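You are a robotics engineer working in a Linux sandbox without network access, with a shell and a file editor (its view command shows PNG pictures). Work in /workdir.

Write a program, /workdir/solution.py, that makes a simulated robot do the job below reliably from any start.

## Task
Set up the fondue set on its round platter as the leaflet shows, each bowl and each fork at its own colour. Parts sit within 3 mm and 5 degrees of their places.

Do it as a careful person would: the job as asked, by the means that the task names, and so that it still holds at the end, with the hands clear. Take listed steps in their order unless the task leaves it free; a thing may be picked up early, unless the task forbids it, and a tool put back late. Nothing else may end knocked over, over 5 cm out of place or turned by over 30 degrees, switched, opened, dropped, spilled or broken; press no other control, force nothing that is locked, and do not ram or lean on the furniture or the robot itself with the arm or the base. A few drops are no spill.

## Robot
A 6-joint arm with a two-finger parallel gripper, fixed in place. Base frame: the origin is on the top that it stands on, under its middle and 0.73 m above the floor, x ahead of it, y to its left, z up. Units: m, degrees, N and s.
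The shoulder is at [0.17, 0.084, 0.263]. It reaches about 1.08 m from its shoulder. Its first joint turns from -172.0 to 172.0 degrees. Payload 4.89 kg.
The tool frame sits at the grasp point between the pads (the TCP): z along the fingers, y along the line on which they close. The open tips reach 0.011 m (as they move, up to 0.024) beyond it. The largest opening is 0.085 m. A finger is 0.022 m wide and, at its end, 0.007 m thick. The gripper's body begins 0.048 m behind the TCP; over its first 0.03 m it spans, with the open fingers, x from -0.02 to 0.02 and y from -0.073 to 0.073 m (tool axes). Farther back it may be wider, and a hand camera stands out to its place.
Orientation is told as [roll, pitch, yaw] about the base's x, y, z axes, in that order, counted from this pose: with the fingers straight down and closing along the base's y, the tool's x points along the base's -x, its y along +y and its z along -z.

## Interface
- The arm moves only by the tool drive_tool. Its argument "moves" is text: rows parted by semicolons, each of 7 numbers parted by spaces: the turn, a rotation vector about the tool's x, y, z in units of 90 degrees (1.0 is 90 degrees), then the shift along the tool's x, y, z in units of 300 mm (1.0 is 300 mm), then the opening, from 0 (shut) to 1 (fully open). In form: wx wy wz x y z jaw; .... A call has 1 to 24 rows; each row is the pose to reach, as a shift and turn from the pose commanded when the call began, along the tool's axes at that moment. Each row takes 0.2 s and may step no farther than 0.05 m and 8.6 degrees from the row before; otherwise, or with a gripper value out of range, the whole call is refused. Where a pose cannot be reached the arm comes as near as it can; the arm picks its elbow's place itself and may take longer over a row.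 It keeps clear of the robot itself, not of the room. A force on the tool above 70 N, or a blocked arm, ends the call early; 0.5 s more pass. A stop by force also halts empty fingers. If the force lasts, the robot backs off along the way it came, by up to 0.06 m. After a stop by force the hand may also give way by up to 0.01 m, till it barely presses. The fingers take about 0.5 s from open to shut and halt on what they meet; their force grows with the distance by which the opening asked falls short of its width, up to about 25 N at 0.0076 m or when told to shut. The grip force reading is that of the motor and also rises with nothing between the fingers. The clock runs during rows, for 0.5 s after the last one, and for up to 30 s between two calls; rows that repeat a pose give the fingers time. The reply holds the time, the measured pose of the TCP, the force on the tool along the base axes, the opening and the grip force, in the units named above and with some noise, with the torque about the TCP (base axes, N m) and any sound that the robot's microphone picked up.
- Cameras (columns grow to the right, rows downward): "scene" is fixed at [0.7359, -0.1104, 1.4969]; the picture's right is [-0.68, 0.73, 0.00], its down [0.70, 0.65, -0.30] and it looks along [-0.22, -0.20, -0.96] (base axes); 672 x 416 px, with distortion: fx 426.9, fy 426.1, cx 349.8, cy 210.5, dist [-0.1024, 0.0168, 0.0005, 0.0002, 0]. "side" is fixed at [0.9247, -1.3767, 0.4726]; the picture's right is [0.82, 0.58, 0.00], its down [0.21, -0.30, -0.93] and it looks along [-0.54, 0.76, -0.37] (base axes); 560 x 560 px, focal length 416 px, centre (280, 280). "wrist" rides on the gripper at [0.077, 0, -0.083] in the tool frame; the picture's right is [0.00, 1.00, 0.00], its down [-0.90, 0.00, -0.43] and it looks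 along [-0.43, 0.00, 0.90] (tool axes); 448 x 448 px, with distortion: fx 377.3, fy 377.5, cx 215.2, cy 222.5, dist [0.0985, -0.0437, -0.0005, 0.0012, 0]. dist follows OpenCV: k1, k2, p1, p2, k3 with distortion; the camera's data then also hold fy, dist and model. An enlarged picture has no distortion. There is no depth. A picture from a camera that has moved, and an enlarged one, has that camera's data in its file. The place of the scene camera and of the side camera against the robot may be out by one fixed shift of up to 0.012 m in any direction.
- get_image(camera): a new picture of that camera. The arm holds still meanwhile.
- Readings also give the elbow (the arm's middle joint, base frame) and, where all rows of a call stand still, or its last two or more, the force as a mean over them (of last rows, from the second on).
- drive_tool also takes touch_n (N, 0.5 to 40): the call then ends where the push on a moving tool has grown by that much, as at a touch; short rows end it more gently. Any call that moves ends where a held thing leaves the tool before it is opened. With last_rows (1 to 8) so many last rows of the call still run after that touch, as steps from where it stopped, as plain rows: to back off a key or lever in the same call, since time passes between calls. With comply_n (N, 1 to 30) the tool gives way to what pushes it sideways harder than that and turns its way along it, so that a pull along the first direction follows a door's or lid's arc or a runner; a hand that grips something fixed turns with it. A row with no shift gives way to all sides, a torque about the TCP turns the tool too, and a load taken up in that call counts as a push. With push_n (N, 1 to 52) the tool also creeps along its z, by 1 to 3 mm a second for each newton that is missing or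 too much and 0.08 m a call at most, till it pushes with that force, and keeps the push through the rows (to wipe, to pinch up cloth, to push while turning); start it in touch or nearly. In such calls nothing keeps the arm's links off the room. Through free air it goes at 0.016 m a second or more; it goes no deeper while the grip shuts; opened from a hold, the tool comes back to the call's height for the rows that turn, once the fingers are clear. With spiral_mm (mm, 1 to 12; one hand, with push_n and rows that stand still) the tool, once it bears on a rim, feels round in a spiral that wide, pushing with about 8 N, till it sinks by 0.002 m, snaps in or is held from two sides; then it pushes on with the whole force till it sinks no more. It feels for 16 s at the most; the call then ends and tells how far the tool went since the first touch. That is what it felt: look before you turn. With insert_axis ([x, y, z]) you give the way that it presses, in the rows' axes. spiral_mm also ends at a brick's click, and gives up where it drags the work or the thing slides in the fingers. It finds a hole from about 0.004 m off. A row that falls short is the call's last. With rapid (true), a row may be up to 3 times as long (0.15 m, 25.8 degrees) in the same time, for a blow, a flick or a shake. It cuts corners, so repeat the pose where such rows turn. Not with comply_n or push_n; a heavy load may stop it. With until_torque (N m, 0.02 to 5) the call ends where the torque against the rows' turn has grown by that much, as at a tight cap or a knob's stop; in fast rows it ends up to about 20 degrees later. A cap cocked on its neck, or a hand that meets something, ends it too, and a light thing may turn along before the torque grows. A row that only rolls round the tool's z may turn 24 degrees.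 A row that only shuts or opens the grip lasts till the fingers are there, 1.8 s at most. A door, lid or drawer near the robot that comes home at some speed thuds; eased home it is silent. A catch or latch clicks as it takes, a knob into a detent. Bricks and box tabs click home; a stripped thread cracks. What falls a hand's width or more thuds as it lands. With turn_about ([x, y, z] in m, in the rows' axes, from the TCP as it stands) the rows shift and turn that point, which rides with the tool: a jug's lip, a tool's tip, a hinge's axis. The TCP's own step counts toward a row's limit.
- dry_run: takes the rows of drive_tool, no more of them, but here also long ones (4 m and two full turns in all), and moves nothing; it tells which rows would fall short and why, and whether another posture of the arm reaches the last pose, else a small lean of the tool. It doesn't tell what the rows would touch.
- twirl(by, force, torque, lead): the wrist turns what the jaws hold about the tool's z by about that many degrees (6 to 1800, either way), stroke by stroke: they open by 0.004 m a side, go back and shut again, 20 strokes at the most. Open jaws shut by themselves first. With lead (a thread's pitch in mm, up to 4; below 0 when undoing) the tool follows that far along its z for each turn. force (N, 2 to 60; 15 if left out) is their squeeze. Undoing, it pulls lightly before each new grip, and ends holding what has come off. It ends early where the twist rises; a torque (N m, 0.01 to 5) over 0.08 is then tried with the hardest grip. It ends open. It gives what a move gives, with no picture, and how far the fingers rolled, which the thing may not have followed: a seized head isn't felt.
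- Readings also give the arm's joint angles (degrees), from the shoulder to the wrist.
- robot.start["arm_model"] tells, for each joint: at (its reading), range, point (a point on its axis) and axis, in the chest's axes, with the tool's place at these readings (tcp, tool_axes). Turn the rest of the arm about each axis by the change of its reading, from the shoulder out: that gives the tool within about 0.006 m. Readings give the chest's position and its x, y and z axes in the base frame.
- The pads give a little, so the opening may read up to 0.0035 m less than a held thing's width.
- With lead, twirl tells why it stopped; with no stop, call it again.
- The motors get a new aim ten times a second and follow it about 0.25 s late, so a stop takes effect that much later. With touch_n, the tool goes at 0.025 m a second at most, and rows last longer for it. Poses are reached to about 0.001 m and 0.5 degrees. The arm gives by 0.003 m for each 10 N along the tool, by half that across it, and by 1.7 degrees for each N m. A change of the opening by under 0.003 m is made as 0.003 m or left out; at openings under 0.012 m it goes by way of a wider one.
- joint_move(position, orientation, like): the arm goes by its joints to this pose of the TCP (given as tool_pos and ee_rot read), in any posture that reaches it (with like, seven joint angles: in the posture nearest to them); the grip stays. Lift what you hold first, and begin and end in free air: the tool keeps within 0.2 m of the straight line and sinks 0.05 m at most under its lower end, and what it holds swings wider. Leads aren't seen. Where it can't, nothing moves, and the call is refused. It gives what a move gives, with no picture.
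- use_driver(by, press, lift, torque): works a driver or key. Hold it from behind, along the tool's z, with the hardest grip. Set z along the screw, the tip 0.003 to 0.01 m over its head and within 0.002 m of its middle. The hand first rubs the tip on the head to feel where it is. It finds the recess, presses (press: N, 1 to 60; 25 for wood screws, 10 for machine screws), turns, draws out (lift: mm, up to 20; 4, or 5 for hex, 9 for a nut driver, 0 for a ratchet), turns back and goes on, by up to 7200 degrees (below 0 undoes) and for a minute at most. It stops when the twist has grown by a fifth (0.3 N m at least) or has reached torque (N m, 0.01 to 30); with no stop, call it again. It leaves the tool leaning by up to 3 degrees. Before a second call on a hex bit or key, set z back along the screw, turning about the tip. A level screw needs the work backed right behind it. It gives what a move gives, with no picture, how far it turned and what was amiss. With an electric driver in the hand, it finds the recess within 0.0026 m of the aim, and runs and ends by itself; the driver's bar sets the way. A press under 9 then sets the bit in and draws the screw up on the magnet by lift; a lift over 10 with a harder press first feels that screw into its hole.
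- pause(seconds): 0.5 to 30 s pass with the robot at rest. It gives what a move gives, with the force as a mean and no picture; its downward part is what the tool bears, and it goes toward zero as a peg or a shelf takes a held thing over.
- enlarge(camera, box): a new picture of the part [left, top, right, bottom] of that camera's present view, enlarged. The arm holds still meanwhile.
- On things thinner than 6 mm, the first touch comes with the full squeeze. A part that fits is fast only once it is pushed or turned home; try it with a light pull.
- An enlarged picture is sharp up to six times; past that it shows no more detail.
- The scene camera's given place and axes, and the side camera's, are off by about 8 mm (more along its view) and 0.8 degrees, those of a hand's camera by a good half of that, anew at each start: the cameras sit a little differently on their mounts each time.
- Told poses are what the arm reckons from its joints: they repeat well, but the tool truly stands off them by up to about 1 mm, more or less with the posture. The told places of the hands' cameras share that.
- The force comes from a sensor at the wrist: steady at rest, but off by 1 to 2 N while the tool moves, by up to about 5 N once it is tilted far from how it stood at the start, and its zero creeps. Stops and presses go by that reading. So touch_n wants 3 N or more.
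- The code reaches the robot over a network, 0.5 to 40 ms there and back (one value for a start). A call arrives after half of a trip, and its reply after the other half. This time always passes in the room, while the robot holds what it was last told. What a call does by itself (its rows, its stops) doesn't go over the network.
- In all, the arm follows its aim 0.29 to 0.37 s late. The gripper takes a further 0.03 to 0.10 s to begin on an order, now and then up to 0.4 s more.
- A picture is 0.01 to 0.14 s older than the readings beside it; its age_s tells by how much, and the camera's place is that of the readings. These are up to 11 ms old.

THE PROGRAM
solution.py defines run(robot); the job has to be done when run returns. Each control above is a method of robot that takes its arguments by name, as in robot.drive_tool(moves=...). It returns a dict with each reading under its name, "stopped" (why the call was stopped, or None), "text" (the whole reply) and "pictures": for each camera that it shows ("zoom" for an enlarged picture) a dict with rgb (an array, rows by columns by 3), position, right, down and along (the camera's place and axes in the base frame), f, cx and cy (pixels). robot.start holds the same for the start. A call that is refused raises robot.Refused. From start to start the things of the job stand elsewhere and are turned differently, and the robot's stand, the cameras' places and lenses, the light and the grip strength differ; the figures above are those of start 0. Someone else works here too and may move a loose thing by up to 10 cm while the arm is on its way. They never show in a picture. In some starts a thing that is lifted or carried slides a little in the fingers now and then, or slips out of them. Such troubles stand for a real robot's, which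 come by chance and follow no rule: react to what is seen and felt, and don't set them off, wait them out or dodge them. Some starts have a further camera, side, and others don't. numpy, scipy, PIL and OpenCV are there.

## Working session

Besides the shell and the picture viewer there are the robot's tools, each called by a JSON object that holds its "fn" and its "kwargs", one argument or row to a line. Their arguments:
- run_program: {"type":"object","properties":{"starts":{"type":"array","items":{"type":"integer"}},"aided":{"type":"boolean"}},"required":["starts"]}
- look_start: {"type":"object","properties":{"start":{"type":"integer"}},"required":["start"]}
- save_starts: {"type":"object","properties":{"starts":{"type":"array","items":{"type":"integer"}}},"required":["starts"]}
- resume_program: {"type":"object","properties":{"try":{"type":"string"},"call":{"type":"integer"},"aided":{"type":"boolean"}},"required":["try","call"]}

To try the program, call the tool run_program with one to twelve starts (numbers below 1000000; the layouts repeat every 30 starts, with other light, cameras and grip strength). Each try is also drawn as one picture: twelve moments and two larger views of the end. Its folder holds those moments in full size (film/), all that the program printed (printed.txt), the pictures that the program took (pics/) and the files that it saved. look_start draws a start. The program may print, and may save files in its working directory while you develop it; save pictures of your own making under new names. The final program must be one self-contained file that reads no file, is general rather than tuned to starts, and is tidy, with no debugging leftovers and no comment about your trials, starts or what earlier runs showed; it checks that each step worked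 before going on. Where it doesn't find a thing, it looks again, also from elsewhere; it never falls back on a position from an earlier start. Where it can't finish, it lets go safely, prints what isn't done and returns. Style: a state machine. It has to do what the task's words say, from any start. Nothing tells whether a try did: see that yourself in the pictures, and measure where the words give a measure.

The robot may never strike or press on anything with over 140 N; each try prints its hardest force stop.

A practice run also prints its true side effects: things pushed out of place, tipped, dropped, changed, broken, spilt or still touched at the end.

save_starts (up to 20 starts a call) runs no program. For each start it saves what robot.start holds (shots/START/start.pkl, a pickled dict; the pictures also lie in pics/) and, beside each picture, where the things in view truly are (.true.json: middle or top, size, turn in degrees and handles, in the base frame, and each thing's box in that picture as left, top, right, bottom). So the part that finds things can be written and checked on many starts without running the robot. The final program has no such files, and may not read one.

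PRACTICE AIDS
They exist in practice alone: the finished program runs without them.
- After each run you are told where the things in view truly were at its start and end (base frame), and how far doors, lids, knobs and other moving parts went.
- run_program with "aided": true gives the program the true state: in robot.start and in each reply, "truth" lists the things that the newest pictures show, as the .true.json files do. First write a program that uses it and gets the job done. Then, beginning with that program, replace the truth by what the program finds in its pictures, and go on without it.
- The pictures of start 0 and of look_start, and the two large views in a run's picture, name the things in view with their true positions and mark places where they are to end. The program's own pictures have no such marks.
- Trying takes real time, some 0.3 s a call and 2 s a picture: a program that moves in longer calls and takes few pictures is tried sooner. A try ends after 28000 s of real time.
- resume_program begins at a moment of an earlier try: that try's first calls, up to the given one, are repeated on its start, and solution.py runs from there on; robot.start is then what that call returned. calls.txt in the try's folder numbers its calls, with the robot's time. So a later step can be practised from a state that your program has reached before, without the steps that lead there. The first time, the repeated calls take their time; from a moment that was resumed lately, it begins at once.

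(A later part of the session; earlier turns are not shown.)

```bash
cd /workdir; ls; wc -l src/*.py; cat src/a_geometry.py src/b_parts.py
```

```text
dev
pics
runs
shots
solution.py
src
start0
tmp
trace.txt
  105 src/a_geometry.py
   81 src/b_parts.py
  231 src/c_arm.py
   73 src/d_grasp.py
  141 src/e_shapes.py
  250 src/f_vision.py
  153 src/g_scene.py
 1034 total
"""Sets up the fondue set on its platter, in the leaflet's order, guided by the wrist camera.

Poses are 4 x 4 matrices in the base frame; lengths are in metres and angles in degrees.
A part's own frame has its origin in the middle of its foot and z along its axis.
"""
import functools
import itertools

import cv2
import numpy as np
from scipy.spatial.transform import Rotation


# ------------------------------------------------------------------ geometry

UP = np.array([0.0, 0.0, 1.0])
FINGERS_DOWN = np.diag([-1.0, 1.0, -1.0])
norm = np.linalg.norm


def unit(v):
    return np.asarray(v, float) / norm(v)


def wrap(angle, period=360.0):
    return (angle + period / 2) % period - period / 2


def polar(radius, angle, z=0.0):
    a = np.radians(angle)
    return np.array([radius * np.cos(a), radius * np.sin(a), z])


def azimuth(v):
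    return np.degrees(np.arctan2(v[1], v[0]))


def rotation(vector):
    """Rotation matrix of a rotation vector given in degrees."""
    return cv2.Rodrigues(np.radians(np.asarray(vector, float)))[0]


def rotation_vector(matrix):
    return Rotation.from_matrix(matrix).as_rotvec(degrees=True)


def frame(position=(0, 0, 0), axes=np.eye(3)):
    pose = np.eye(4)
    pose[:3, :3], pose[:3, 3] = axes, position
    return pose


def spun(yaw, position=(0, 0, 0)):
    return frame(position, rotation(yaw * UP))


def inverse(pose):
    return frame(-pose[:3, :3].T @ pose[:3, 3], pose[:3, :3].T)


def apply(pose, points):
    return np.asarray(points, float) @ pose[:3, :3].T + pose[:3, 3]


def shifted(pose, shift):
    return frame(pose[:3, 3] + shift, pose[:3, :3])


def swing(start, end):
    """Rotation vector of the shortest turn from one direction to another."""
    axis = np.cross(start, end)
    if norm(axis) < 1e-9:
        return np.zeros(3) if np.dot(start, end) > 0 else np.array([180.0, 0, 0])
    return unit(axis) * np.degrees(np.arctan2(norm(axis), np.dot(start, end)))


def tilt_of(pose):
    return norm(swing(UP, pose[:3, 2]))


def yaw_of(pose):
    return azimuth(rotation(swing(pose[:3, 2], UP)) @ pose[:3, 0])


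def hand_pose(position, yaw, pitch=0.0, roll=0.0):
    """Fingers down, turned by yaw, then pitched about the closing line and rolled."""
    axes = rotation(yaw * UP) @ FINGERS_DOWN @ rotation([0, pitch, 0]) @ rotation([roll, 0, 0])
    return frame(position, axes)


def circle(radius, count, centre=(0, 0, 0), start=0.0):
    a = start + np.arange(count) * 2 * np.pi / count
    return np.stack([radius * np.cos(a), radius * np.sin(a), 0 * a], 1) + centre


def line_distance(points, start, end):
    line = end - start
    along = np.clip((points - start) @ line / (line @ line + 1e-12), 0, 1)
    return norm(points - start - along[:, None] * line, axis=1)


def box_distance(points, low, high):
    """Signed distances (points by boxes) to boxes that lie along the axes."""
    outside = np.maximum(low - points[:, None], points[:, None] - high)
    return norm(np.maximum(outside, 0), axis=2) + np.minimum(outside.max(2), 0)


# ------------------------------------------------------------------ the set, as the leaflet shows it

SEAT_ANGLE = dict(red=90, purple=150, white=210, blue=270, yellow=30, green=330)
TUBE_ANGLE = dict(red=60, purple=120, white=180, blue=240, yellow=0, green=300)
LEG_ANGLES = (0, 120, 240)
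SEAT_CIRCLE, TUBE_CIRCLE, LEG_CIRCLE = 0.1077, 0.1257, 0.059
PLATTER_TOP, TUBE_TOP = 0.022, 0.082
RACK_TOP, TRAY_TOP, FORK_LENGTH = 0.068, 0.008, 0.230
SLOTS = np.linspace(-0.1, 0.1, 6)
TRAY = (-0.035, 0.234, -0.154, 0.154)


def upright(radius, bottom, top, at=(0, 0, 0)):
    return np.array(at) + bottom * UP, np.array(at) + top * UP, radius


# Rough solids for keeping clear: cylinders given by both ends and the radius.
SOLIDS = dict(
    burner=[upright(0.029, 0, 0.030)],
    top=[upright(0.030, 0, 0.009), upright(0.016, 0.009, 0.023)],
    bowl=[upright(0.029, 0, 0.036)],
    stand=[upright(0.066, 0.078, 0.088)] + [upright(0.004, 0, 0.08, polar(LEG_CIRCLE, a)) for a in LEG_ANGLES],
    pot=[upright(0.070, 0, 0.085), (polar(0.07, 0, 0.0565), polar(0.16, 0, 0.0565), 0.012)],
    ring=[upright(0.064, 0, 0.014), upright(0.028, 0.014, 0.028)],
    fork=[upright(0.004, 0, 0.14), upright(0.008, 0.14, FORK_LENGTH)],
    platter=[upright(0.145, 0.015, 0.024)]
    + [upright(0.0075, 0.02, TUBE_TOP, polar(TUBE_CIRCLE, a)) for a in TUBE_ANGLE.values()],
    rack=[(np.array([x, -0.124, z]), np.array([x, 0.124, z]), 0.009) for x in (-0.009, 0.009)
          for z in (0.02, 0.04, 0.06)],
)
# Smallest turn about its axis that leaves a part looking the same (0: any turn does).
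SYMMETRY = dict(burner=0, top=45, bowl=0, stand=120, pot=360, ring=60, fork=0, platter=360, rack=360)
HEIGHT = dict(burner=0.030, top=0.023, bowl=0.036, stand=0.088, pot=0.085, ring=0.028, fork=FORK_LENGTH,
              platter=PLATTER_TOP, rack=RACK_TOP)


def outline(solids):
    """Balls (x, y, z, radius) that trace the surface of a set of cylinders."""
    balls = []
    for start, end, radius in solids:
        levels = np.linspace(start, end, int(norm(end - start) / 0.014) + 2)
        if radius <= 0.012:
            balls += [[*level, radius] for level in levels]
            continue
        rings = [(level, radius) for level in levels] + [(end, r) for r in np.arange(0.01, radius - 0.01, 0.025)]
        for level, r in rings:
            balls += [[*point, 0.001] for point in circle(r, int(r / 0.0022) + 6, level)]
    return np.array(balls)


OUTLINES = {kind: outline(solids) for kind, solids in SOLIDS.items()}
EXTENT = {kind: norm(balls[:, :3], axis=1).max() + 0.012 for kind, balls in OUTLINES.items()}


class Thing:
    """A loose thing and where it was last seen."""

    def __init__(self, kind, colour=None):
        self.kind, self.colour = kind, colour
        self.name = f"{colour} {kind}" if colour else kind
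        self.pose = None
        self.placed = False

    @property
    def position(self):
        return self.pose[:3, 3]

    def balls(self):
        balls = OUTLINES[self.kind]
        return np.c_[apply(self.pose, balls[:, :3]), balls[:, 3]]

    def place_on_platter(self):
        """The thing's goal in the platter's frame."""
        if self.kind == "bowl":
            return frame(polar(SEAT_CIRCLE, SEAT_ANGLE[self.colour], PLATTER_TOP))
        if self.kind == "fork":
            return frame(polar(TUBE_CIRCLE, TUBE_ANGLE[self.colour], PLATTER_TOP))
        height = dict(burner=0.0, top=0.0235, stand=0.0, pot=0.0805, ring=0.159)[self.kind]
        return spun(SEAT_ANGLE["green"] if self.kind == "pot" else 0, (PLATTER_TOP + height) * UP)
```

```bash
cd /workdir; cat src/c_arm.py src/d_grasp.py
```

```text
# ------------------------------------------------------------------ the arm's shape and its clearance

FULL_OPENING = 0.085
SHOULDER = np.array([0.06, 0.0, 0.263])
UPPER_ARM, FOREARM = 0.425, 0.392
LINK_RADII = np.array([0.080, 0.080, 0.065, 0.060, 0.046])
ARM_MARGIN = 0.008


def posture(pose):
    """Joint angles (1, 2, 4, 5, 6, 7) and the links' end points, or None out of reach."""
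    tcp, x, y, z = pose[:3, 3], pose[:3, 0], pose[:3, 1], pose[:3, 2]
    wrist = tcp - 0.242 * z - SHOULDER
    if np.hypot(*wrist[:2]) < 0.2:
        return None
    j1 = np.arctan2(wrist[1], wrist[0]) - np.arcsin(0.134 / np.hypot(*wrist[:2]))
    ahead = np.array([np.cos(j1), np.sin(j1), 0])
    side = np.array([-ahead[1], ahead[0], 0])
    if abs(z @ side) > 0.95:
        return None
    link = unit(z[2] * -ahead + (z @ ahead) * UP)
    knuckle = wrist - 0.1 * link
    out, up = knuckle @ ahead, knuckle[2]
    bend = (out ** 2 + up ** 2 - UPPER_ARM ** 2 - FOREARM ** 2) / (2 * UPPER_ARM * FOREARM)
    if not -0.92 < bend < 0.965:
        return None
    j4 = np.arccos(bend)
    j2 = np.arctan2(out, up) - np.arctan2(FOREARM * np.sin(j4), UPPER_ARM + FOREARM * bend)
    j5 = j2 + j4 + np.arctan2(link[2], link @ ahead)
    joints = np.degrees([j1, j2, j4, j5, np.arccos(z @ side), np.arctan2(y @ link, -x @ link)])
    if abs(joints[5]) > 168 or not -55 < joints[3] < 200:
        return None
    elbow = UPPER_ARM * (np.sin(j2) * ahead + np.cos(j2) * UP)
    links = [(0.138 * side, elbow + 0.138 * side), (elbow + 0.007 * side, knuckle - 0.127 * side),
             (knuckle - 0.127 * side, knuckle), (knuckle, wrist), (wrist, wrist + 0.11 * z)]
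    return joints, np.array(links) + SHOULDER


def finger_reach(gap):
    """How far the finger tips stand out beyond the TCP."""
    return np.sqrt(0.0572 ** 2 - (gap / 2 - 0.005) ** 2) - 0.0332


def hand_boxes(gap):
    """Boxes in the tool frame, for y >= 0: pad, finger, linkage, body and camera mount."""
    tip, half = finger_reach(gap), gap / 2
    boxes = np.array([[-0.011, half, tip - 0.02, 0.011, half + 0.010, tip],
                      [-0.012, half, tip - 0.04, 0.012, half + 0.016, tip - 0.018],
                      [-0.020, max(half - 0.012, 0), -0.05, 0.020, half + 0.031, tip - 0.036],
                      [-0.020, -0.1, -0.100, 0.020, 0.062 + 0.13 * gap, -0.048],
                      [-0.042, -0.1, -0.150, 0.042, 0.042, -0.075],
                      [-0.064, -0.1, -0.116, 0.103, 0.024, -0.072]])
    return boxes[:, :3], boxes[:, 3:]


def load_distance(solids, points):
    """Signed distances from points, given in a part's frame, to that part."""
    nearest = []
    for start, end, radius in solids:
        length = norm(end - start)
        along = (points - start) @ (end - start) / length
        across = norm(points - start - np.outer(along / length, end - start), axis=1)
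        outside = np.stack([across - radius, np.maximum(-along, along - length)], 1)
        nearest.append(norm(np.maximum(outside, 0), axis=1) + np.minimum(outside.max(1), 0))
    return np.min(nearest, 0)


class Space:
    """Tells how much room the arm, the hand and a held part have among the obstacles."""

    def __init__(self, balls):
        self.points, self.radii = balls[:, :3], balls[:, 3]

    def arm_room(self, pose):
        found = posture(pose)
        if found is None:
            return -1.0
        room = 1.0
        for (start, end), radius in zip(found[1], LINK_RADII):
            low = min(start[2], end[2])
            near = self.points[:, 2] > low - radius - 0.05
            gaps = line_distance(self.points[near], start, end) - self.radii[near]
            room = min(room, gaps.min(initial=low - TRAY_TOP) - radius - ARM_MARGIN)
        return room

    def hand_room(self, pose, gap):
        low, high = hand_boxes(gap)
        local = apply(inverse(pose), self.points)
        local[:, 1] = abs(local[:, 1])
        near = (abs(local - [0.02, 0, -0.06]) < [0.14, 0.13, 0.14]).all(1)
        gaps = box_distance(local[near], low, high).min(1) - self.radii[near]
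        rise = pose[2, :3] * [1, -np.sign(pose[2, 1]), 1]
        lowest = pose[2, 3] + (np.where(rise > 0, low, high) @ rise).min()
        return gaps.min(initial=lowest + 0.005)

    def load_room(self, pose, kind):
        local = apply(inverse(pose), self.points)
        near = norm(local, axis=1) < 0.3
        gaps = load_distance(SOLIDS[kind], local[near]) - self.radii[near]
        balls = OUTLINES[kind]
        return gaps.min(initial=(apply(pose, balls[:, :3])[:, 2] - balls[:, 3]).min() - TRAY_TOP)

    def room(self, poses, gap, load=None, give_up=-0.02):
        """The least room along the poses; load is (kind, the part's pose in the tool frame)."""
        least = 1.0
        for pose in poses:
            least = min(least, self.arm_room(pose))
            if least > give_up:
                least = min(least, self.hand_room(pose, gap))
            if least > give_up and load:
                least = min(least, self.load_room(pose @ load[1], load[0]))
            if least <= give_up:
                break
        return least


def lean_and_yaw(pose):
    """Splits the tool's orientation; the yaw is unwound as the last joint has to turn."""
    lean = swing(-UP, pose[:3, 2])
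    yaw = azimuth(rotation(-lean) @ -pose[:3, 0])
    wrist = pose[:3, 3] - 0.242 * pose[:3, 2] - SHOULDER
    found = posture(pose)
    natural = found[0][0] - found[0][5] if found else azimuth(wrist) - 15
    return lean, natural + wrap(yaw - natural)


def between(start, end, step=0.045, turn=8.0):
    """Poses along the straight way from one pose (left out) to another."""
    (lean0, yaw0), (lean1, yaw1) = lean_and_yaw(start), lean_and_yaw(end)
    shift = end[:3, 3] - start[:3, 3]
    count = int(max(norm(shift) / step, (abs(yaw1 - yaw0) + norm(lean1 - lean0)) / turn) + 0.999)
    return [frame(start[:3, 3] + f * shift,
                  rotation(lean0 + f * (lean1 - lean0)) @ rotation((yaw0 + f * (yaw1 - yaw0)) * UP) @ FINGERS_DOWN)
            for f in np.linspace(0, 1, max(count, 1) + 1)[1:]]


def along_way(corners, step=0.045, turn=8.0):
    return [pose for start, end in zip(corners, corners[1:]) for pose in between(start, end, step, turn)]


def find_way(space, start, end, gap, load=None):
    """Corners of a short way with good room between two poses, or None."""
    def at_height(pose, z):
        return shifted(pose, max(z - pose[2, 3], 0) * UP)

    def candidates():
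        yield []
        low, middle = min(start[2, 3], end[2, 3]), (start[:3, 3] + end[:3, 3]) / 2
        for z in low + np.array([0.03, 0.07, 0.12, 0.18, 0.25, 0.32]):
            above_start, above_end = at_height(start, z), at_height(end, z)
            yield [above_start, above_end]
            halfway = between(above_start, above_end, 0.01)
            for out in (0.07, 0.15):
                yield [above_start, shifted(halfway[len(halfway) // 2], [out, 0, 0]), above_end]
        random = np.random.default_rng(0)
        for _ in range(120):
            z = low + random.uniform(0.02, 0.32)
            via = [*(middle[:2] + random.normal([0.06, 0], 0.1)), z]
            yield [at_height(start, z * random.integers(2)), frame(via, start[:3, :3]),
                   frame(via, end[:3, :3]), at_height(end, z * random.integers(2))]

    wanted = min(0.015, space.room([start, end], gap, load) - 0.002)
    best, best_room = None, min(wanted, 0.003) - 0.002
    for vias in candidates():
        corners = [start]
        for pose in vias + [end]:
            if not np.allclose(pose, corners[-1], atol=1e-4):
                corners.append(pose)
        room = space.room(along_way(corners, 0.02), gap, load, give_up=best_room)
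        if room >= wanted:
            return corners[1:]
        if room > best_room:
            best, best_room = corners[1:], room
    return best


# ------------------------------------------------------------------ driving the arm

class Arm:
    """Drives the tool by absolute poses and keeps track of the pose last commanded."""

    def __init__(self, robot):
        self.robot = robot
        self.read(robot.start)
        self.aim = self.pose
        self.opening = min(self.gap, FULL_OPENING)

    def read(self, reply):
        self.reply = reply
        axes = Rotation.from_euler("xyz", reply["ee_rot"], degrees=True).as_matrix() @ FINGERS_DOWN
        self.pose = frame(reply["tool_pos"], axes)
        self.gap = reply["finger_gap"]
        self.force = np.array(reply.get("mean force", reply["force"]))

    def drive(self, poses, **options):
        """Runs through the poses, one to a row; returns why it was stopped, or None."""
        while poses:
            back = inverse(self.aim)
            batch = list(itertools.takewhile(lambda pose: np.trace(back[:3, :3] @ pose[:3, :3]) > -0.9, poses[:24]))
            poses = poses[len(batch):]
            rows = [[*rotation_vector(step[:3, :3]) / 90, *step[:3, 3] / 0.3, self.opening / FULL_OPENING]
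                    for step in (back @ pose for pose in batch)]
            moves = ";".join(" ".join(f"{value:.5f}" for value in row) for row in rows)
            self.read(self.robot.drive_tool(moves=moves, **options))
            stopped = self.reply["stopped"]
            if stopped and "row's line" in stopped:
                line = batch[-1][:3, 3] - self.aim[:3, 3]
                done = (self.pose[:3, 3] - self.aim[:3, 3]) @ line / (line @ line + 1e-12)
                self.aim = shifted(self.aim, done * line)
            elif stopped or norm(batch[-1][:3, 3] - self.pose[:3, 3]) > 0.015:
                self.aim = self.pose
                stopped = stopped or "fell short"
            else:
                self.aim = batch[-1]
            if stopped:
                return stopped
        return None

    def move(self, *corners, step=0.045, turn=8.0, rest=1, **options):
        poses = along_way([self.aim, *corners], step, turn) or [self.aim]
        return self.drive(poses + poses[-1:] * rest, **options)

    def feel(self, pose, force=4.0, step=0.005):
        """Creeps toward the pose; tells whether it met something on the way."""
        return self.move(pose, step=step, rest=0, touch_n=force) is not None

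    def set_opening(self, opening):
        self.opening = float(np.clip(opening, 0, FULL_OPENING))
        return self.drive([self.aim] * 3)


# ------------------------------------------------------------------ choosing how to hold a part

# Width between the pads, opening on the way in, and the lowest level the finger tips may reach.
GRIPS = dict(burner=(0.058, 0.070, 0.011), top=(0.031, 0.046, 0.0115), bowl=(0.058, 0.070, 0.013),
             stand=(0.014, 0.034, 0.070), pot=(0.003, 0.026, 0.060), ring=(0.055, 0.072, 0.0165),
             fork=(0.012, 0.030, 0.198))
APPROACH = 0.06


def grips_for(kind):
    """Tool poses in the part's frame that hold it, with a cost for the less steady ones."""
    width, _, floor = GRIPS[kind]
    for pitch in (0, 15, -15, 25, -25, 35, -35, 45, -45):
        lean = np.radians(pitch)
        height = floor + finger_reach(width) * np.cos(lean) + 0.011 * abs(np.sin(lean))
        cost = abs(pitch) / 45 + 0.1 * (pitch < 0)
        for yaw in range(0, 360, 15):
            if kind not in ("stand", "pot"):
                yield hand_pose(height * UP, yaw, pitch), cost
            elif kind == "stand" or abs(wrap(yaw)) > 40:
                for side in (90, -90):
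                    rim = LEG_CIRCLE if kind == "stand" else 0.061
                    yield hand_pose(polar(rim, yaw, height), yaw + side, pitch), cost


def backed_off(pose, distance):
    return shifted(pose, -distance * pose[:3, 2])


def goals_for(kind, goal):
    """The poses that look the same as the goal."""
    return [goal @ spun(yaw) for yaw in range(0, 360, SYMMETRY[kind] or 15)]


def room_to_work(space, pose, opening, rise):
    """Room for going in to the pose, opening or shutting there, and lifting."""
    poses = [pose, backed_off(pose, 0.02), backed_off(pose, APPROACH), shifted(pose, rise / 2 * UP),
             shifted(pose, rise * UP)]
    return space.room(poses, opening, give_up=0.0)


def choose_release(space, kind, in_hand, goal, present):
    """The tool pose that sets the held part on its goal with good room and little turning."""
    best = (-np.inf, -1.0, None)
    present_yaw = lean_and_yaw(present)[1]
    for target in goals_for(kind, goal):
        pose = target @ inverse(in_hand)
        room = room_to_work(space, pose, GRIPS[kind][1], 0.07)
        score = min(room, 0.012) / 0.003 - abs(lean_and_yaw(pose)[1] - present_yaw) / 240
        if room > 0 and score > best[0]:
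            best = (score, room, pose)
    return best


def choose_grip(space, thing, goal, present):
    """The grip that leaves the most room both where the part is and where it is to go."""
    present_yaw = lean_and_yaw(present)[1]
    ranked = []
    for grip, cost in grips_for(thing.kind):
        pose = thing.pose @ grip
        room = room_to_work(space, pose, GRIPS[thing.kind][1], 0.07)
        if room > 0:
            ranked.append((min(room, 0.012) / 0.003 - cost - abs(lean_and_yaw(pose)[1] - present_yaw) / 480, grip))
    best, best_score = None, -np.inf
    for score, grip in sorted(ranked, key=lambda entry: -entry[0])[:80]:
        if score + 4 <= best_score + 0.15:
            break
        score += choose_release(space, thing.kind, inverse(grip), goal, thing.pose @ grip)[0]
        if score > best_score:
            best, best_score = grip, score
    return best
```

```bash
cd /workdir; cat src/e_shapes.py src/f_vision.py
```

```text
# ------------------------------------------------------------------ what the parts look like

ALL, NEAR, FAR = 0, 1, -1


class Shape:
    """The edges of a part, in its own frame.

    rims:    (radius, height, half that shows, frame if not the part's own) of circles
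    bodies:  (frame, profile of (radius, height)) of turned bodies, which give outlines
    bulges:  (radius, height, roundness, steepest slope) of rounded bands, which give outlines too
    lines:   (corners, the way their face looks) of chains of straight edges
    covers:  (height, inner radius, outer radius) of discs that hide what lies behind them
    patches: (colour, or None for the part's own, points) of places that show a colour
    """

    def __init__(self, rims=(), bodies=(), bulges=(), lines=(), covers=(), patches=()):
        self.bulges, self.covers, self.patches = bulges, covers, patches
        rows = []
        for radius, height, half, *place in rims:
            place = place[0] if place else frame()
            out = circle(1.0, int(np.clip(radius / 0.0007, 14, 72)), start=0.1)
            rows.append(np.c_[apply(place, radius * out + height * UP), np.cross(UP, out) @ place[:3, :3].T,
                              half * out @ place[:3, :3].T])
        for corners, facing in lines:
            for start, end in itertools.pairwise(np.array(corners, float)):
                points = np.linspace(start, end, int(norm(end - start) / 0.008) + 5)[1:-1]
                rows.append(np.c_[points, np.tile([*unit(end - start), *facing], (len(points), 1))])
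        self.creases = np.vstack(rows)
        self.bodies = []
        for place, profile in bodies:
            steps = []
            for low, high in zip(np.array(profile), np.array(profile[1:])):
                count, slope = int(norm(high - low) / 0.005) + 1, unit(high - low)
                steps += [[*(low + (high - low) * (k + 0.5) / count), slope[1], -slope[0]] for k in range(count)]
            self.bodies.append((place, np.array(steps)))

    def edges(self, eye):
        """Points on the edges, their directions, and which of them show from the eye."""
        points, directions = [self.creases[:, :3]], [self.creases[:, 3:6]]
        shown = [((eye - points[0]) * self.creases[:, 6:]).sum(1) >= 0]
        for place, steps in self.bodies:
            seen_from = apply(inverse(place), eye)
            radius, height, outward, upward = steps.T
            cosine = (radius * outward + (height - seen_from[2]) * upward) / (norm(seen_from[:2]) * outward + 1e-9)
            for sign in (1, -1):
                a = np.arctan2(seen_from[1], seen_from[0]) + sign * np.arccos(np.clip(cosine, -1, 1))
                point = np.c_[radius * np.cos(a), radius * np.sin(a), height]
                normal = np.c_[outward * np.cos(a), outward * np.sin(a), upward]
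                points.append(apply(place, point))
                directions.append(np.cross(normal, point - seen_from) @ place[:3, :3].T)
                shown.append(abs(cosine) < 0.9)
        for radius, height, roundness, steepest in self.bulges:
            out = circle(1.0, 48)
            ahead, above = out @ eye - radius + roundness, eye[2] - height
            slope = np.arctan2(above, ahead) - np.arccos(np.minimum(roundness / np.hypot(above, ahead), 1))
            normal = np.cos(slope)[:, None] * out + np.sin(slope)[:, None] * UP
            points.append((radius - roundness) * out + height * UP + roundness * normal)
            directions.append(np.cross(normal, points[-1] - eye))
            shown.append(abs(slope) < np.radians(steepest))
        points, directions, shown = np.vstack(points), np.vstack(directions), np.concatenate(shown)
        for height, inner, outer in self.covers:
            share = (height - points[:, 2]) / (eye[2] - points[:, 2] + 1e-9)
            passing = norm(points[:, :2] + share[:, None] * (eye[:2] - points[:, :2]), axis=1)
            shown &= ~((share > 1e-3) & (share < 1) & (passing > inner) & (passing < outer))
        return points, directions, shown


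@functools.cache
def platter_shape(free_seats=(), free_middle=False):
    rims, bodies = [(0.1452, 0.0195, ALL)], []
    for angle in TUBE_ANGLE.values():
        tube = frame(polar(TUBE_CIRCLE, angle))
        rims += [(0.0072, 0.0815, ALL, tube), (0.0039, 0.0810, ALL, tube), (0.0105, PLATTER_TOP, NEAR, tube)]
        bodies.append((tube, [(0.007, 0.035), (0.007, 0.080)]))
    for colour in free_seats:
        seat = frame(polar(SEAT_CIRCLE, SEAT_ANGLE[colour]))
        rims += [(0.0261, 0.0263, ALL, seat), (0.0245, 0.0263, NEAR, seat), (0.0239, 0.0235, FAR, seat)]
    if free_middle:
        rims += [(0.0328, 0.0297, ALL), (0.0305, 0.0297, ALL)]
        rims += [(r, 0.0335, ALL, frame(polar(LEG_CIRCLE, a))) for r in (0.0082, 0.0056) for a in LEG_ANGLES]
    patches = [(colour, circle(0.010, 4, polar(SEAT_CIRCLE, angle, 0.026))) for colour, angle in SEAT_ANGLE.items()]
    return Shape(rims, bodies, patches=patches)


def rectangle(back, front, right, left, height):
    return [(x, y, height) for x, y in ((back, right), (front, right), (front, left), (back, left), (back, right))]


POT_HANDLE = frame([0.066, 0, 0.0565], rotation([0, 90, 0]))
TINE = [(0, 0.023), (0.0012, 0.023), (0.0012, 0.004), (0.0023, 0), (0.0034, 0.004), (0.0034, 0.0285), (0.0018, 0.0357)]
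SHAPES = dict(
    burner=Shape(
        rims=[(0.0289, 0.030, ALL), (0.0269, 0.030, ALL), (0.0271, 0.022, FAR), (0.0286, 0.0004, NEAR)],
        bodies=[(frame(), [(0.0289, 0.002), (0.0289, 0.028)])],
        covers=[(0.030, 0.027, 0.029), (0.0218, 0, 0.0287), (0.012, 0, 0.0284)],
        patches=[("steel", circle(0.014, 8, 0.025 * UP))]),
    top=Shape(
        rims=[(0.0300, 0.0083, ALL), (0.0150, 0.023, ALL), (0.0130, 0.023, ALL), (0.0156, 0.0106, NEAR)]
        + [(0.0024, 0.0100, ALL, frame(polar(0.0225, a))) for a in range(0, 360, 45)],
        covers=[(0.023, 0, 0.0152), (0.016, 0, 0.015)],
        patches=[("brass", circle(0.022, 8, 0.009 * UP, np.pi / 8))]),
    bowl=Shape(
        rims=[(0.0286, 0.0354, ALL), (0.0260, 0.0351, ALL)],
        bodies=[(frame(), [(0.0289, 0.018), (0.0289, 0.034)])],
        bulges=[(0.0291, 0.017, 0.020, 50)],
        covers=[(0.034, 0, 0.0284), (0.020, 0, 0.0284)],
        patches=[(None, circle(0.017, 8, 0.026 * UP))]),
    stand=Shape(
        rims=[(0.0655, 0.088, ALL), (0.0537, 0.088, ALL), (0.0657, 0.0782, NEAR), (0.0520, 0.0785, FAR)],
        bodies=[(frame(polar(LEG_CIRCLE, a)), [(0.0036, 0.012), (0.0036, 0.078)]) for a in LEG_ANGLES],
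        covers=[(0.0879, 0.0535, 0.0658), (0.0791, 0.0525, 0.0655)],
        patches=[("iron", circle(0.060, 12, 0.088 * UP))]),
    pot=Shape(
        rims=[(0.0623, 0.085, ALL), (0.0595, 0.085, ALL), (0.0109, 0.1022, ALL, POT_HANDLE)],
        bodies=[(POT_HANDLE, [(0.0069, 0.006), (0.0069, 0.018)]),
                (POT_HANDLE, [(0.0101, 0.024), (0.0115, 0.058), (0.0109, 0.098)])],
        bulges=[(0.070, 0.045, 0.072, 45)],
        covers=[(0.0849, 0, 0.061)],
        patches=[("steel", circle(0.040, 8, 0.083 * UP))]),
    ring=Shape(
        rims=[(0.0641, 0.008, ALL), (0.0273, 0.028, ALL), (0.0289, 0.0165, NEAR), (0.0277, 0.0147, FAR)]
        + [(0.0034, 0, ALL, spun(a) @ frame([0.043, 0, 0.0123], rotation([0, 14, 0]))) for a in range(0, 360, 60)],
        covers=[(height, 0.0272, 0.0282) for height in (0.028, 0.025, 0.022, 0.019)],
        patches=[("steel", circle(0.052, 12, 0.011 * UP, np.pi / 12))]),
    fork=Shape(
        rims=[(0.0061, 0.2284, ALL), (0.0060, 0.2057, NEAR)],
        bodies=[(frame(), [(0.0017, 0.040), (0.0017, 0.135)]),
                (frame(), [(0.0050, 0.147), (0.0059, 0.180), (0.0060, 0.226)])],
        lines=[([(side * x, face * 0.0008, z) for x, z in TINE], (0, face, 0)) for side in (1, -1) for face in (1, -1)],
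        covers=[(0.2283, 0, 0.0056), (0.18, 0, 0.0055), (0.146, 0, 0.004)],
        patches=[(None, np.outer([0.212, 0.217, 0.222, 0.226], UP))]),
    rack=Shape(
        lines=[(rectangle(-0.017, 0.017, -0.132, 0.132, RACK_TOP), UP), (rectangle(*TRAY, TRAY_TOP)[:4], UP),
               (rectangle(*TRAY, TRAY_TOP)[3:], (-1, 0, 0.3))]
        + [([(x, -0.132, TRAY_TOP), (x, 0.132, TRAY_TOP)], (x, 0, 0)) for x in (-0.017, 0.017)]
        + [([(x, y - 0.004, RACK_TOP), (x, y + 0.004, RACK_TOP)], UP) for x in (-0.002, 0.002) for y in SLOTS],
        patches=[("wood", np.array([[0.009, y, RACK_TOP] for y in SLOTS]))]),
)


# ------------------------------------------------------------------ pictures and fitting shapes to them

# Ranges of hue (degrees), saturation and brightness.
COLOURS = dict(red=(-22, 11, 0.4, 1, 0.04, 2), yellow=(39, 68, 0.48, 1, 0.04, 2), green=(80, 170, 0.22, 1, 0.04, 2),
               blue=(195, 245, 0.28, 1, 0.04, 2), purple=(252, 320, 0.25, 1, 0.04, 2), white=(0, 360, 0, 0.22, 0.18, 2),
               brass=(33, 62, 0.3, 1, 0.04, 2), iron=(0, 360, 0, 0.25, 0, 0.55), steel=(0, 360, 0, 0.27, 0, 2),
               wood=(5, 28, 0.3, 1, 0.04, 2), paper=(0, 360, 0, 0.17, 0.4, 2), table=(24, 50, 0.2, 0.5, 0.35, 2))
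EDGE_CONTRAST = 5.0


class View:
    """One undistorted picture of the wrist camera, with the fingers masked out."""

    def __init__(self, picture, tool, gap, camera):
        self.tool, self.camera = tool, camera
        u, _, v = np.linalg.svd(np.array([picture["right"], picture["down"], picture["along"]]).T)
        self.told = frame(picture["position"], u @ v)
        f, cx, cy = picture["f"], picture["cx"] - 0.5, picture["cy"] - 0.5
        self.matrix = np.array([[f, 0, cx], [0, picture.get("fy", f), cy], [0, 0, 1]])
        self.rgb = np.ascontiguousarray(picture["rgb"])
        self.free = np.full(self.rgb.shape[:2], 255, np.uint8)
        if "dist" in picture:
            maps = cv2.initUndistortRectifyMap(self.matrix, np.array(picture["dist"], float), None, self.matrix,
                                               self.rgb.shape[1::-1], cv2.CV_32FC1)
            self.rgb = cv2.remap(self.rgb, *maps, cv2.INTER_CUBIC, borderMode=cv2.BORDER_REPLICATE)
            self.free = cv2.remap(self.free, *maps, cv2.INTER_NEAREST)
        for low, high in zip(*(corners[:3] for corners in hand_boxes(gap))):
            for side in (1, -1):
                corners = np.array(list(itertools.product(*zip(low, high)))) * [1, side, 1]
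                corners[:, 1] = side * np.maximum(side * corners[:, 1], gap / 2)
                pixels = self.project(apply(tool, corners))
                cv2.fillConvexPoly(self.free, cv2.convexHull(pixels.clip(-9000, 9000).astype(np.int32)), 0)
        self.free = cv2.erode(self.free, np.ones((5, 5), np.uint8), borderValue=0)
        tones = cv2.GaussianBlur(16 * np.sqrt(self.rgb.astype(np.float32) + 4), (0, 0), 0.7)
        gx, gy = (cv2.Scharr(tones, -1, *order) / 32 for order in ((1, 0), (0, 1)))
        self.tensor = np.dstack([(gx * gx).sum(2), (gx * gy).sum(2), (gy * gy).sum(2)])
        self.maps = {}

    @property
    def pose(self):
        return self.told @ self.camera.correction

    def project(self, points):
        rays = apply(inverse(self.pose), points) @ self.matrix.T
        return rays[..., :2] / np.maximum(rays[..., 2:], 1e-3)

    def on_level(self, pixels, height):
        """Where the rays through the pixels meet a level plane."""
        rays = np.c_[pixels, np.ones(len(pixels))] @ np.linalg.inv(self.matrix).T @ self.pose[:3, :3].T
        return self.pose[:3, 3] + rays * ((height - self.pose[2, 3]) / np.minimum(rays[:, 2:], -1e-3))

    def scale(self, point):
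        """Pixels to the metre at a point."""
        return self.matrix[0, 0] / norm(point - self.pose[:3, 3])

    @staticmethod
    def sample(image, pixels):
        flat = np.ascontiguousarray(pixels.reshape(len(pixels), -1, 2), np.float32)
        return cv2.remap(image, flat, None, cv2.INTER_LINEAR).reshape(pixels.shape[:-1] + image.shape[2:])

    def sight(self, points, others=()):
        """The points' pixels, and which of them neither the fingers nor other things hide."""
        pixels, eye = self.project(points), self.pose[:3, 3]
        seen = self.sample(self.free, pixels) == 255
        middle = points.mean(0)
        size = norm(points - middle, axis=1).max()
        for kind, place in others:
            if seen.any() and line_distance(place[None, :3, 3], eye, middle)[0] < size + EXTENT[kind]:
                back = inverse(place)
                seen &= ~hidden(SOLIDS[kind], apply(back, eye), apply(back, points))
        return pixels, seen

    def edges(self, shape, pose, others=()):
        """The shape's edge points that are in sight, with their pixels and normals, and their share."""
        eye = self.pose[:3, 3]
        points, directions, shown = shape.edges(apply(inverse(pose), eye))
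        points, directions = apply(pose, points[shown]), directions[shown] @ pose[:3, :3].T
        pixels, seen = self.sight(points, others)
        run = self.project(points + 1e-4 * directions / norm(directions, axis=1)[:, None]) - pixels
        normals = run[:, ::-1] * [1, -1] / (norm(run, axis=1)[:, None] + 1e-12)
        return points[seen], pixels[seen], normals[seen], seen.mean()

    def across(self, pixels, normals, offsets):
        """Steepness across each edge at the offsets, and how clearly an edge runs that way there."""
        xx, xy, yy = np.moveaxis(self.sample(self.tensor, pixels[:, None] + offsets[:, None] * normals[:, None]), 2, 0)
        nx, ny = normals[:, :1], normals[:, 1:]
        power, total = np.maximum(xx * nx * nx + 2 * xy * nx * ny + yy * ny * ny, 0), xx + yy + 1e-6
        return np.sqrt(power), (power / total) ** 6 * total / (total + EDGE_CONTRAST ** 2)

    def colour(self, name):
        if name not in self.maps:
            balanced = (cv2.blur(self.rgb, (3, 3)) * self.camera.balance / 255).astype(np.float32)
            hue, saturation, value = cv2.split(cv2.cvtColor(balanced, cv2.COLOR_RGB2HSV))
            start, end, least, most, darkest, brightest = COLOURS[name]
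            inside = ((hue - start) % 360 <= end - start) & (least <= saturation) & (saturation <= most)
            inside &= (darkest <= value) & (value <= brightest)
            self.maps[name] = np.where(self.free, 255 * inside, 90).astype(np.uint8)
        return self.maps[name]

    def edge_map(self, sector, slack):
        """How clearly an edge faces one of twelve ways, within so many pixels of each pixel."""
        if (sector, slack) not in self.maps:
            xx, xy, yy = np.moveaxis(self.tensor, 2, 0)
            nx, ny, _ = polar(1, 15 * sector)
            total = xx + yy + 1e-6
            clear = ((xx * nx * nx + 2 * xy * nx * ny + yy * ny * ny) / total) ** 8 * total / (total + 2 * EDGE_CONTRAST ** 2)
            near = cv2.dilate(clear.astype(np.float32), np.ones((2 * slack + 1,) * 2))
            near = 0.7 * cv2.blur(near, (2 * slack + 1,) * 2) + 0.3 * near
            self.maps[sector, slack] = np.where(self.free, 255 * near, 80).astype(np.uint8)
        return self.maps[sector, slack]


def hidden(solids, eye, points):
    """Which points one of the cylinders hides from the eye."""
    blocked = np.zeros(len(points), bool)
    for start, end, radius in solids:
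        length, axis = norm(end - start), unit(end - start)
        rays, offset = points - eye, eye - start
        rise = rays @ axis + 1e-12
        ends = np.sort([-(offset @ axis) / rise, (length - offset @ axis) / rise], 0).clip(0, 0.99)
        flat, base = rays - np.outer(rise, axis), offset - (offset @ axis) * axis
        share = np.clip(-(flat @ base) / ((flat * flat).sum(1) + 1e-12), *ends)
        blocked |= (ends[1] > ends[0]) & (norm(base + share[:, None] * flat, axis=1) < radius + 0.001)
    return blocked


def match(shape, pose, views, others=()):
    """How well the edges in sight are borne out (0 to 1), and how much of the shape is in sight."""
    clear, share = [np.zeros(0)], 0.0
    for view in views:
        _, pixels, normals, seen = view.edges(shape, pose, others)
        share = max(share, seen)
        if len(pixels):
            slack = max(0.6, 0.0004 * view.scale(pose[:3, 3]))
            clear.append(view.across(pixels, normals, np.array([-slack, 0, slack]))[1].max(1))
    clear = np.concatenate(clear)
    return clear.sum() / (len(clear) + 3), share


def edge_gaps(view, shape, pose, reach, others):
    """Edge points, how far the picture's edges lie from them, their weights and their sensitivity."""
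    points, pixels, normals, _ = view.edges(shape, pose, others)
    if not len(points):
        return np.zeros((0, 3)), np.zeros(0), np.zeros(0), np.zeros((0, 3))
    scale = view.scale(points.mean(0))
    width = max(reach * scale, 0.9)
    step = max(0.5, width / 6)
    offsets = step * np.arange(-np.ceil(2.2 * width / step), np.ceil(2.2 * width / step) + 1)
    steep, clear = view.across(pixels, normals, offsets)
    window = np.exp(-0.5 * (offsets / width) ** 2)
    if reach > 0.001:
        pull = clear ** 2 * window
        gaps, weights = pull @ offsets / (pull.sum(1) + 1e-6), pull.max(1)
    else:
        peaks = (steep[:, 1:-1] >= steep[:, :-2]) & (steep[:, 1:-1] > steep[:, 2:])
        merit = peaks * (clear * np.sqrt(steep) * window)[:, 1:-1]
        row, best = np.arange(len(points)), merit.argmax(1) + 1
        before, at, after = steep[row, best - 1], steep[row, best], steep[row, best + 1]
        gaps = offsets[best] + step * np.clip(0.5 * (before - after) / np.minimum(before - 2 * at + after, -1e-6), -1, 1)
        weights = (merit.max(1) > 0) * clear[row, best] / (1 + (gaps / width) ** 2) ** 2
    local = apply(inverse(view.pose), points)
    slope = np.c_[normals, -(normals * local[:, :2]).sum(1) / local[:, 2]] * (view.matrix[0, 0] / local[:, 2:])
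    return points, gaps, weights / (0.5 + 0.0008 * scale) ** 2, slope @ view.pose[:3, :3].T


def nudged(change):
    return frame(change[:3], rotation(np.degrees(change[3:])))


def fit(shape, pose, views, spread, reach=0.004, others=(), about=None, camera=None):
    """Moves the shape onto the pictures' edges.

    spread tells how far it may be off: three shifts and three turns, in the frame about.
    With a camera, the camera's place on its mount is fitted too.
    """
    about = frame(pose[:3, 3]) if about is None else about
    pivot = about[:3, 3]
    basis = np.kron(np.eye(2), about[:3, :3]) * np.r_[spread[:3], np.radians(spread[3:])]
    mount = np.r_[[0.006] * 3, np.radians([0.6] * 3)] * (camera is not None)
    start, amount = shifted(pose, -pivot), np.zeros(12)
    if camera:
        amount[6:] = camera.error / mount
    stages = [r for r in (0.012, 0.008, 0.005, 0.0035, 0.0025, 0.0017, 0.0012) if r <= reach]
    for stage in sorted(stages * 2, reverse=True) + [0.001, 0.0007, 0.0005, 0.0005]:
        normal, side = np.eye(12), -amount
        for view in views:
            points, gaps, weights, slope = edge_gaps(view, shape, pose, stage, others)
            eye, arms = view.pose, points - pivot - basis[:3] @ amount[:6]
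            rows = np.c_[np.c_[slope, np.cross(arms, slope)] @ basis,
                         -np.c_[slope @ eye[:3, :3], np.cross(points - eye[:3, 3], slope) @ eye[:3, :3]] * mount]
            normal += rows.T @ (rows * weights[:, None])
            side = side + rows.T @ (gaps * weights) * (1.6 if stage > 0.001 else 1.0)
        amount += np.linalg.solve(normal, side)
        pose = shifted(nudged(basis @ amount[:6]) @ start, pivot)
        if camera:
            camera.error = mount * amount[6:]
    return pose


def colour_share(shape, own_colour, pose, views, others=()):
    """How many of the shape's patches in sight have their colour (0 to 1)."""
    shares = [0.5]
    for view in views:
        for colour, points in shape.patches:
            pixels, seen = view.sight(apply(pose, points), others)
            shares += list(view.sample(view.colour(colour or own_colour), pixels)[seen] / 255)
    return np.mean(shares)


def sweep(shape, own_colour, guesses, views, span, step):
    """Slides each guessed pose over a square of the table; returns the best places, best first."""
    count = 2 * int(span / step) + 1
    grid = np.array([[step, 0, -step * (count // 2)], [0, step, -step * (count // 2)], [0, 0, 0]])
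    found = []
    for guess, view in itertools.product(guesses, views):
        eye = view.pose
        points, directions, shown = shape.edges(apply(inverse(guess), eye[:3, 3]))
        chosen = np.flatnonzero(shown)[::int(shown.sum() / 60) + 1]
        points, directions = apply(guess, points[chosen]), directions[chosen] @ guess[:3, :3].T
        run = view.project(points + 1e-4 * directions) - view.project(points)
        sectors = np.round(np.degrees(np.arctan2(-run[:, 0], run[:, 1])) / 15).astype(int) % 12
        slack = int(np.clip(0.8 * step * view.scale(guess[:3, 3]), 1, 6))
        edges = [(view.edge_map(sector, slack), point) for sector, point in zip(sectors, points)]
        colours = [(view.colour(colour or own_colour), point) for colour, points in shape.patches
                   for point in apply(guess, points)]
        lens, score = view.matrix @ eye[:3, :3].T, 1.0
        for layers, floor in ((edges, 0.0), (colours, 0.3)):
            total = np.zeros((count, count), np.float32)
            for image, point in layers:
                total += cv2.warpPerspective(image, lens @ (grid + np.outer(point - eye[:3, 3], UP)), (count, count),
                                             borderValue=50, flags=cv2.INTER_NEAREST | cv2.WARP_INVERSE_MAP)
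            score = score * (floor + (1 - floor) * total / (255 * len(layers)))
        for _ in range(4):
            row, column = np.unravel_index(score.argmax(), score.shape)
            found.append((score[row, column], shifted(guess, grid @ [column, row, 1])))
            cv2.circle(score, (int(column), int(row)), int(0.02 / step), 0, -1)
    return [pose for _, pose in sorted(found, key=lambda entry: -entry[0])]


class Camera:
    """The wrist camera: the error of its place on the mount, and the gains that undo its colour cast."""

    def __init__(self):
        self.error, self.balance = np.zeros(6), np.ones(3)

    @property
    def correction(self):
        return nudged(self.error)
```

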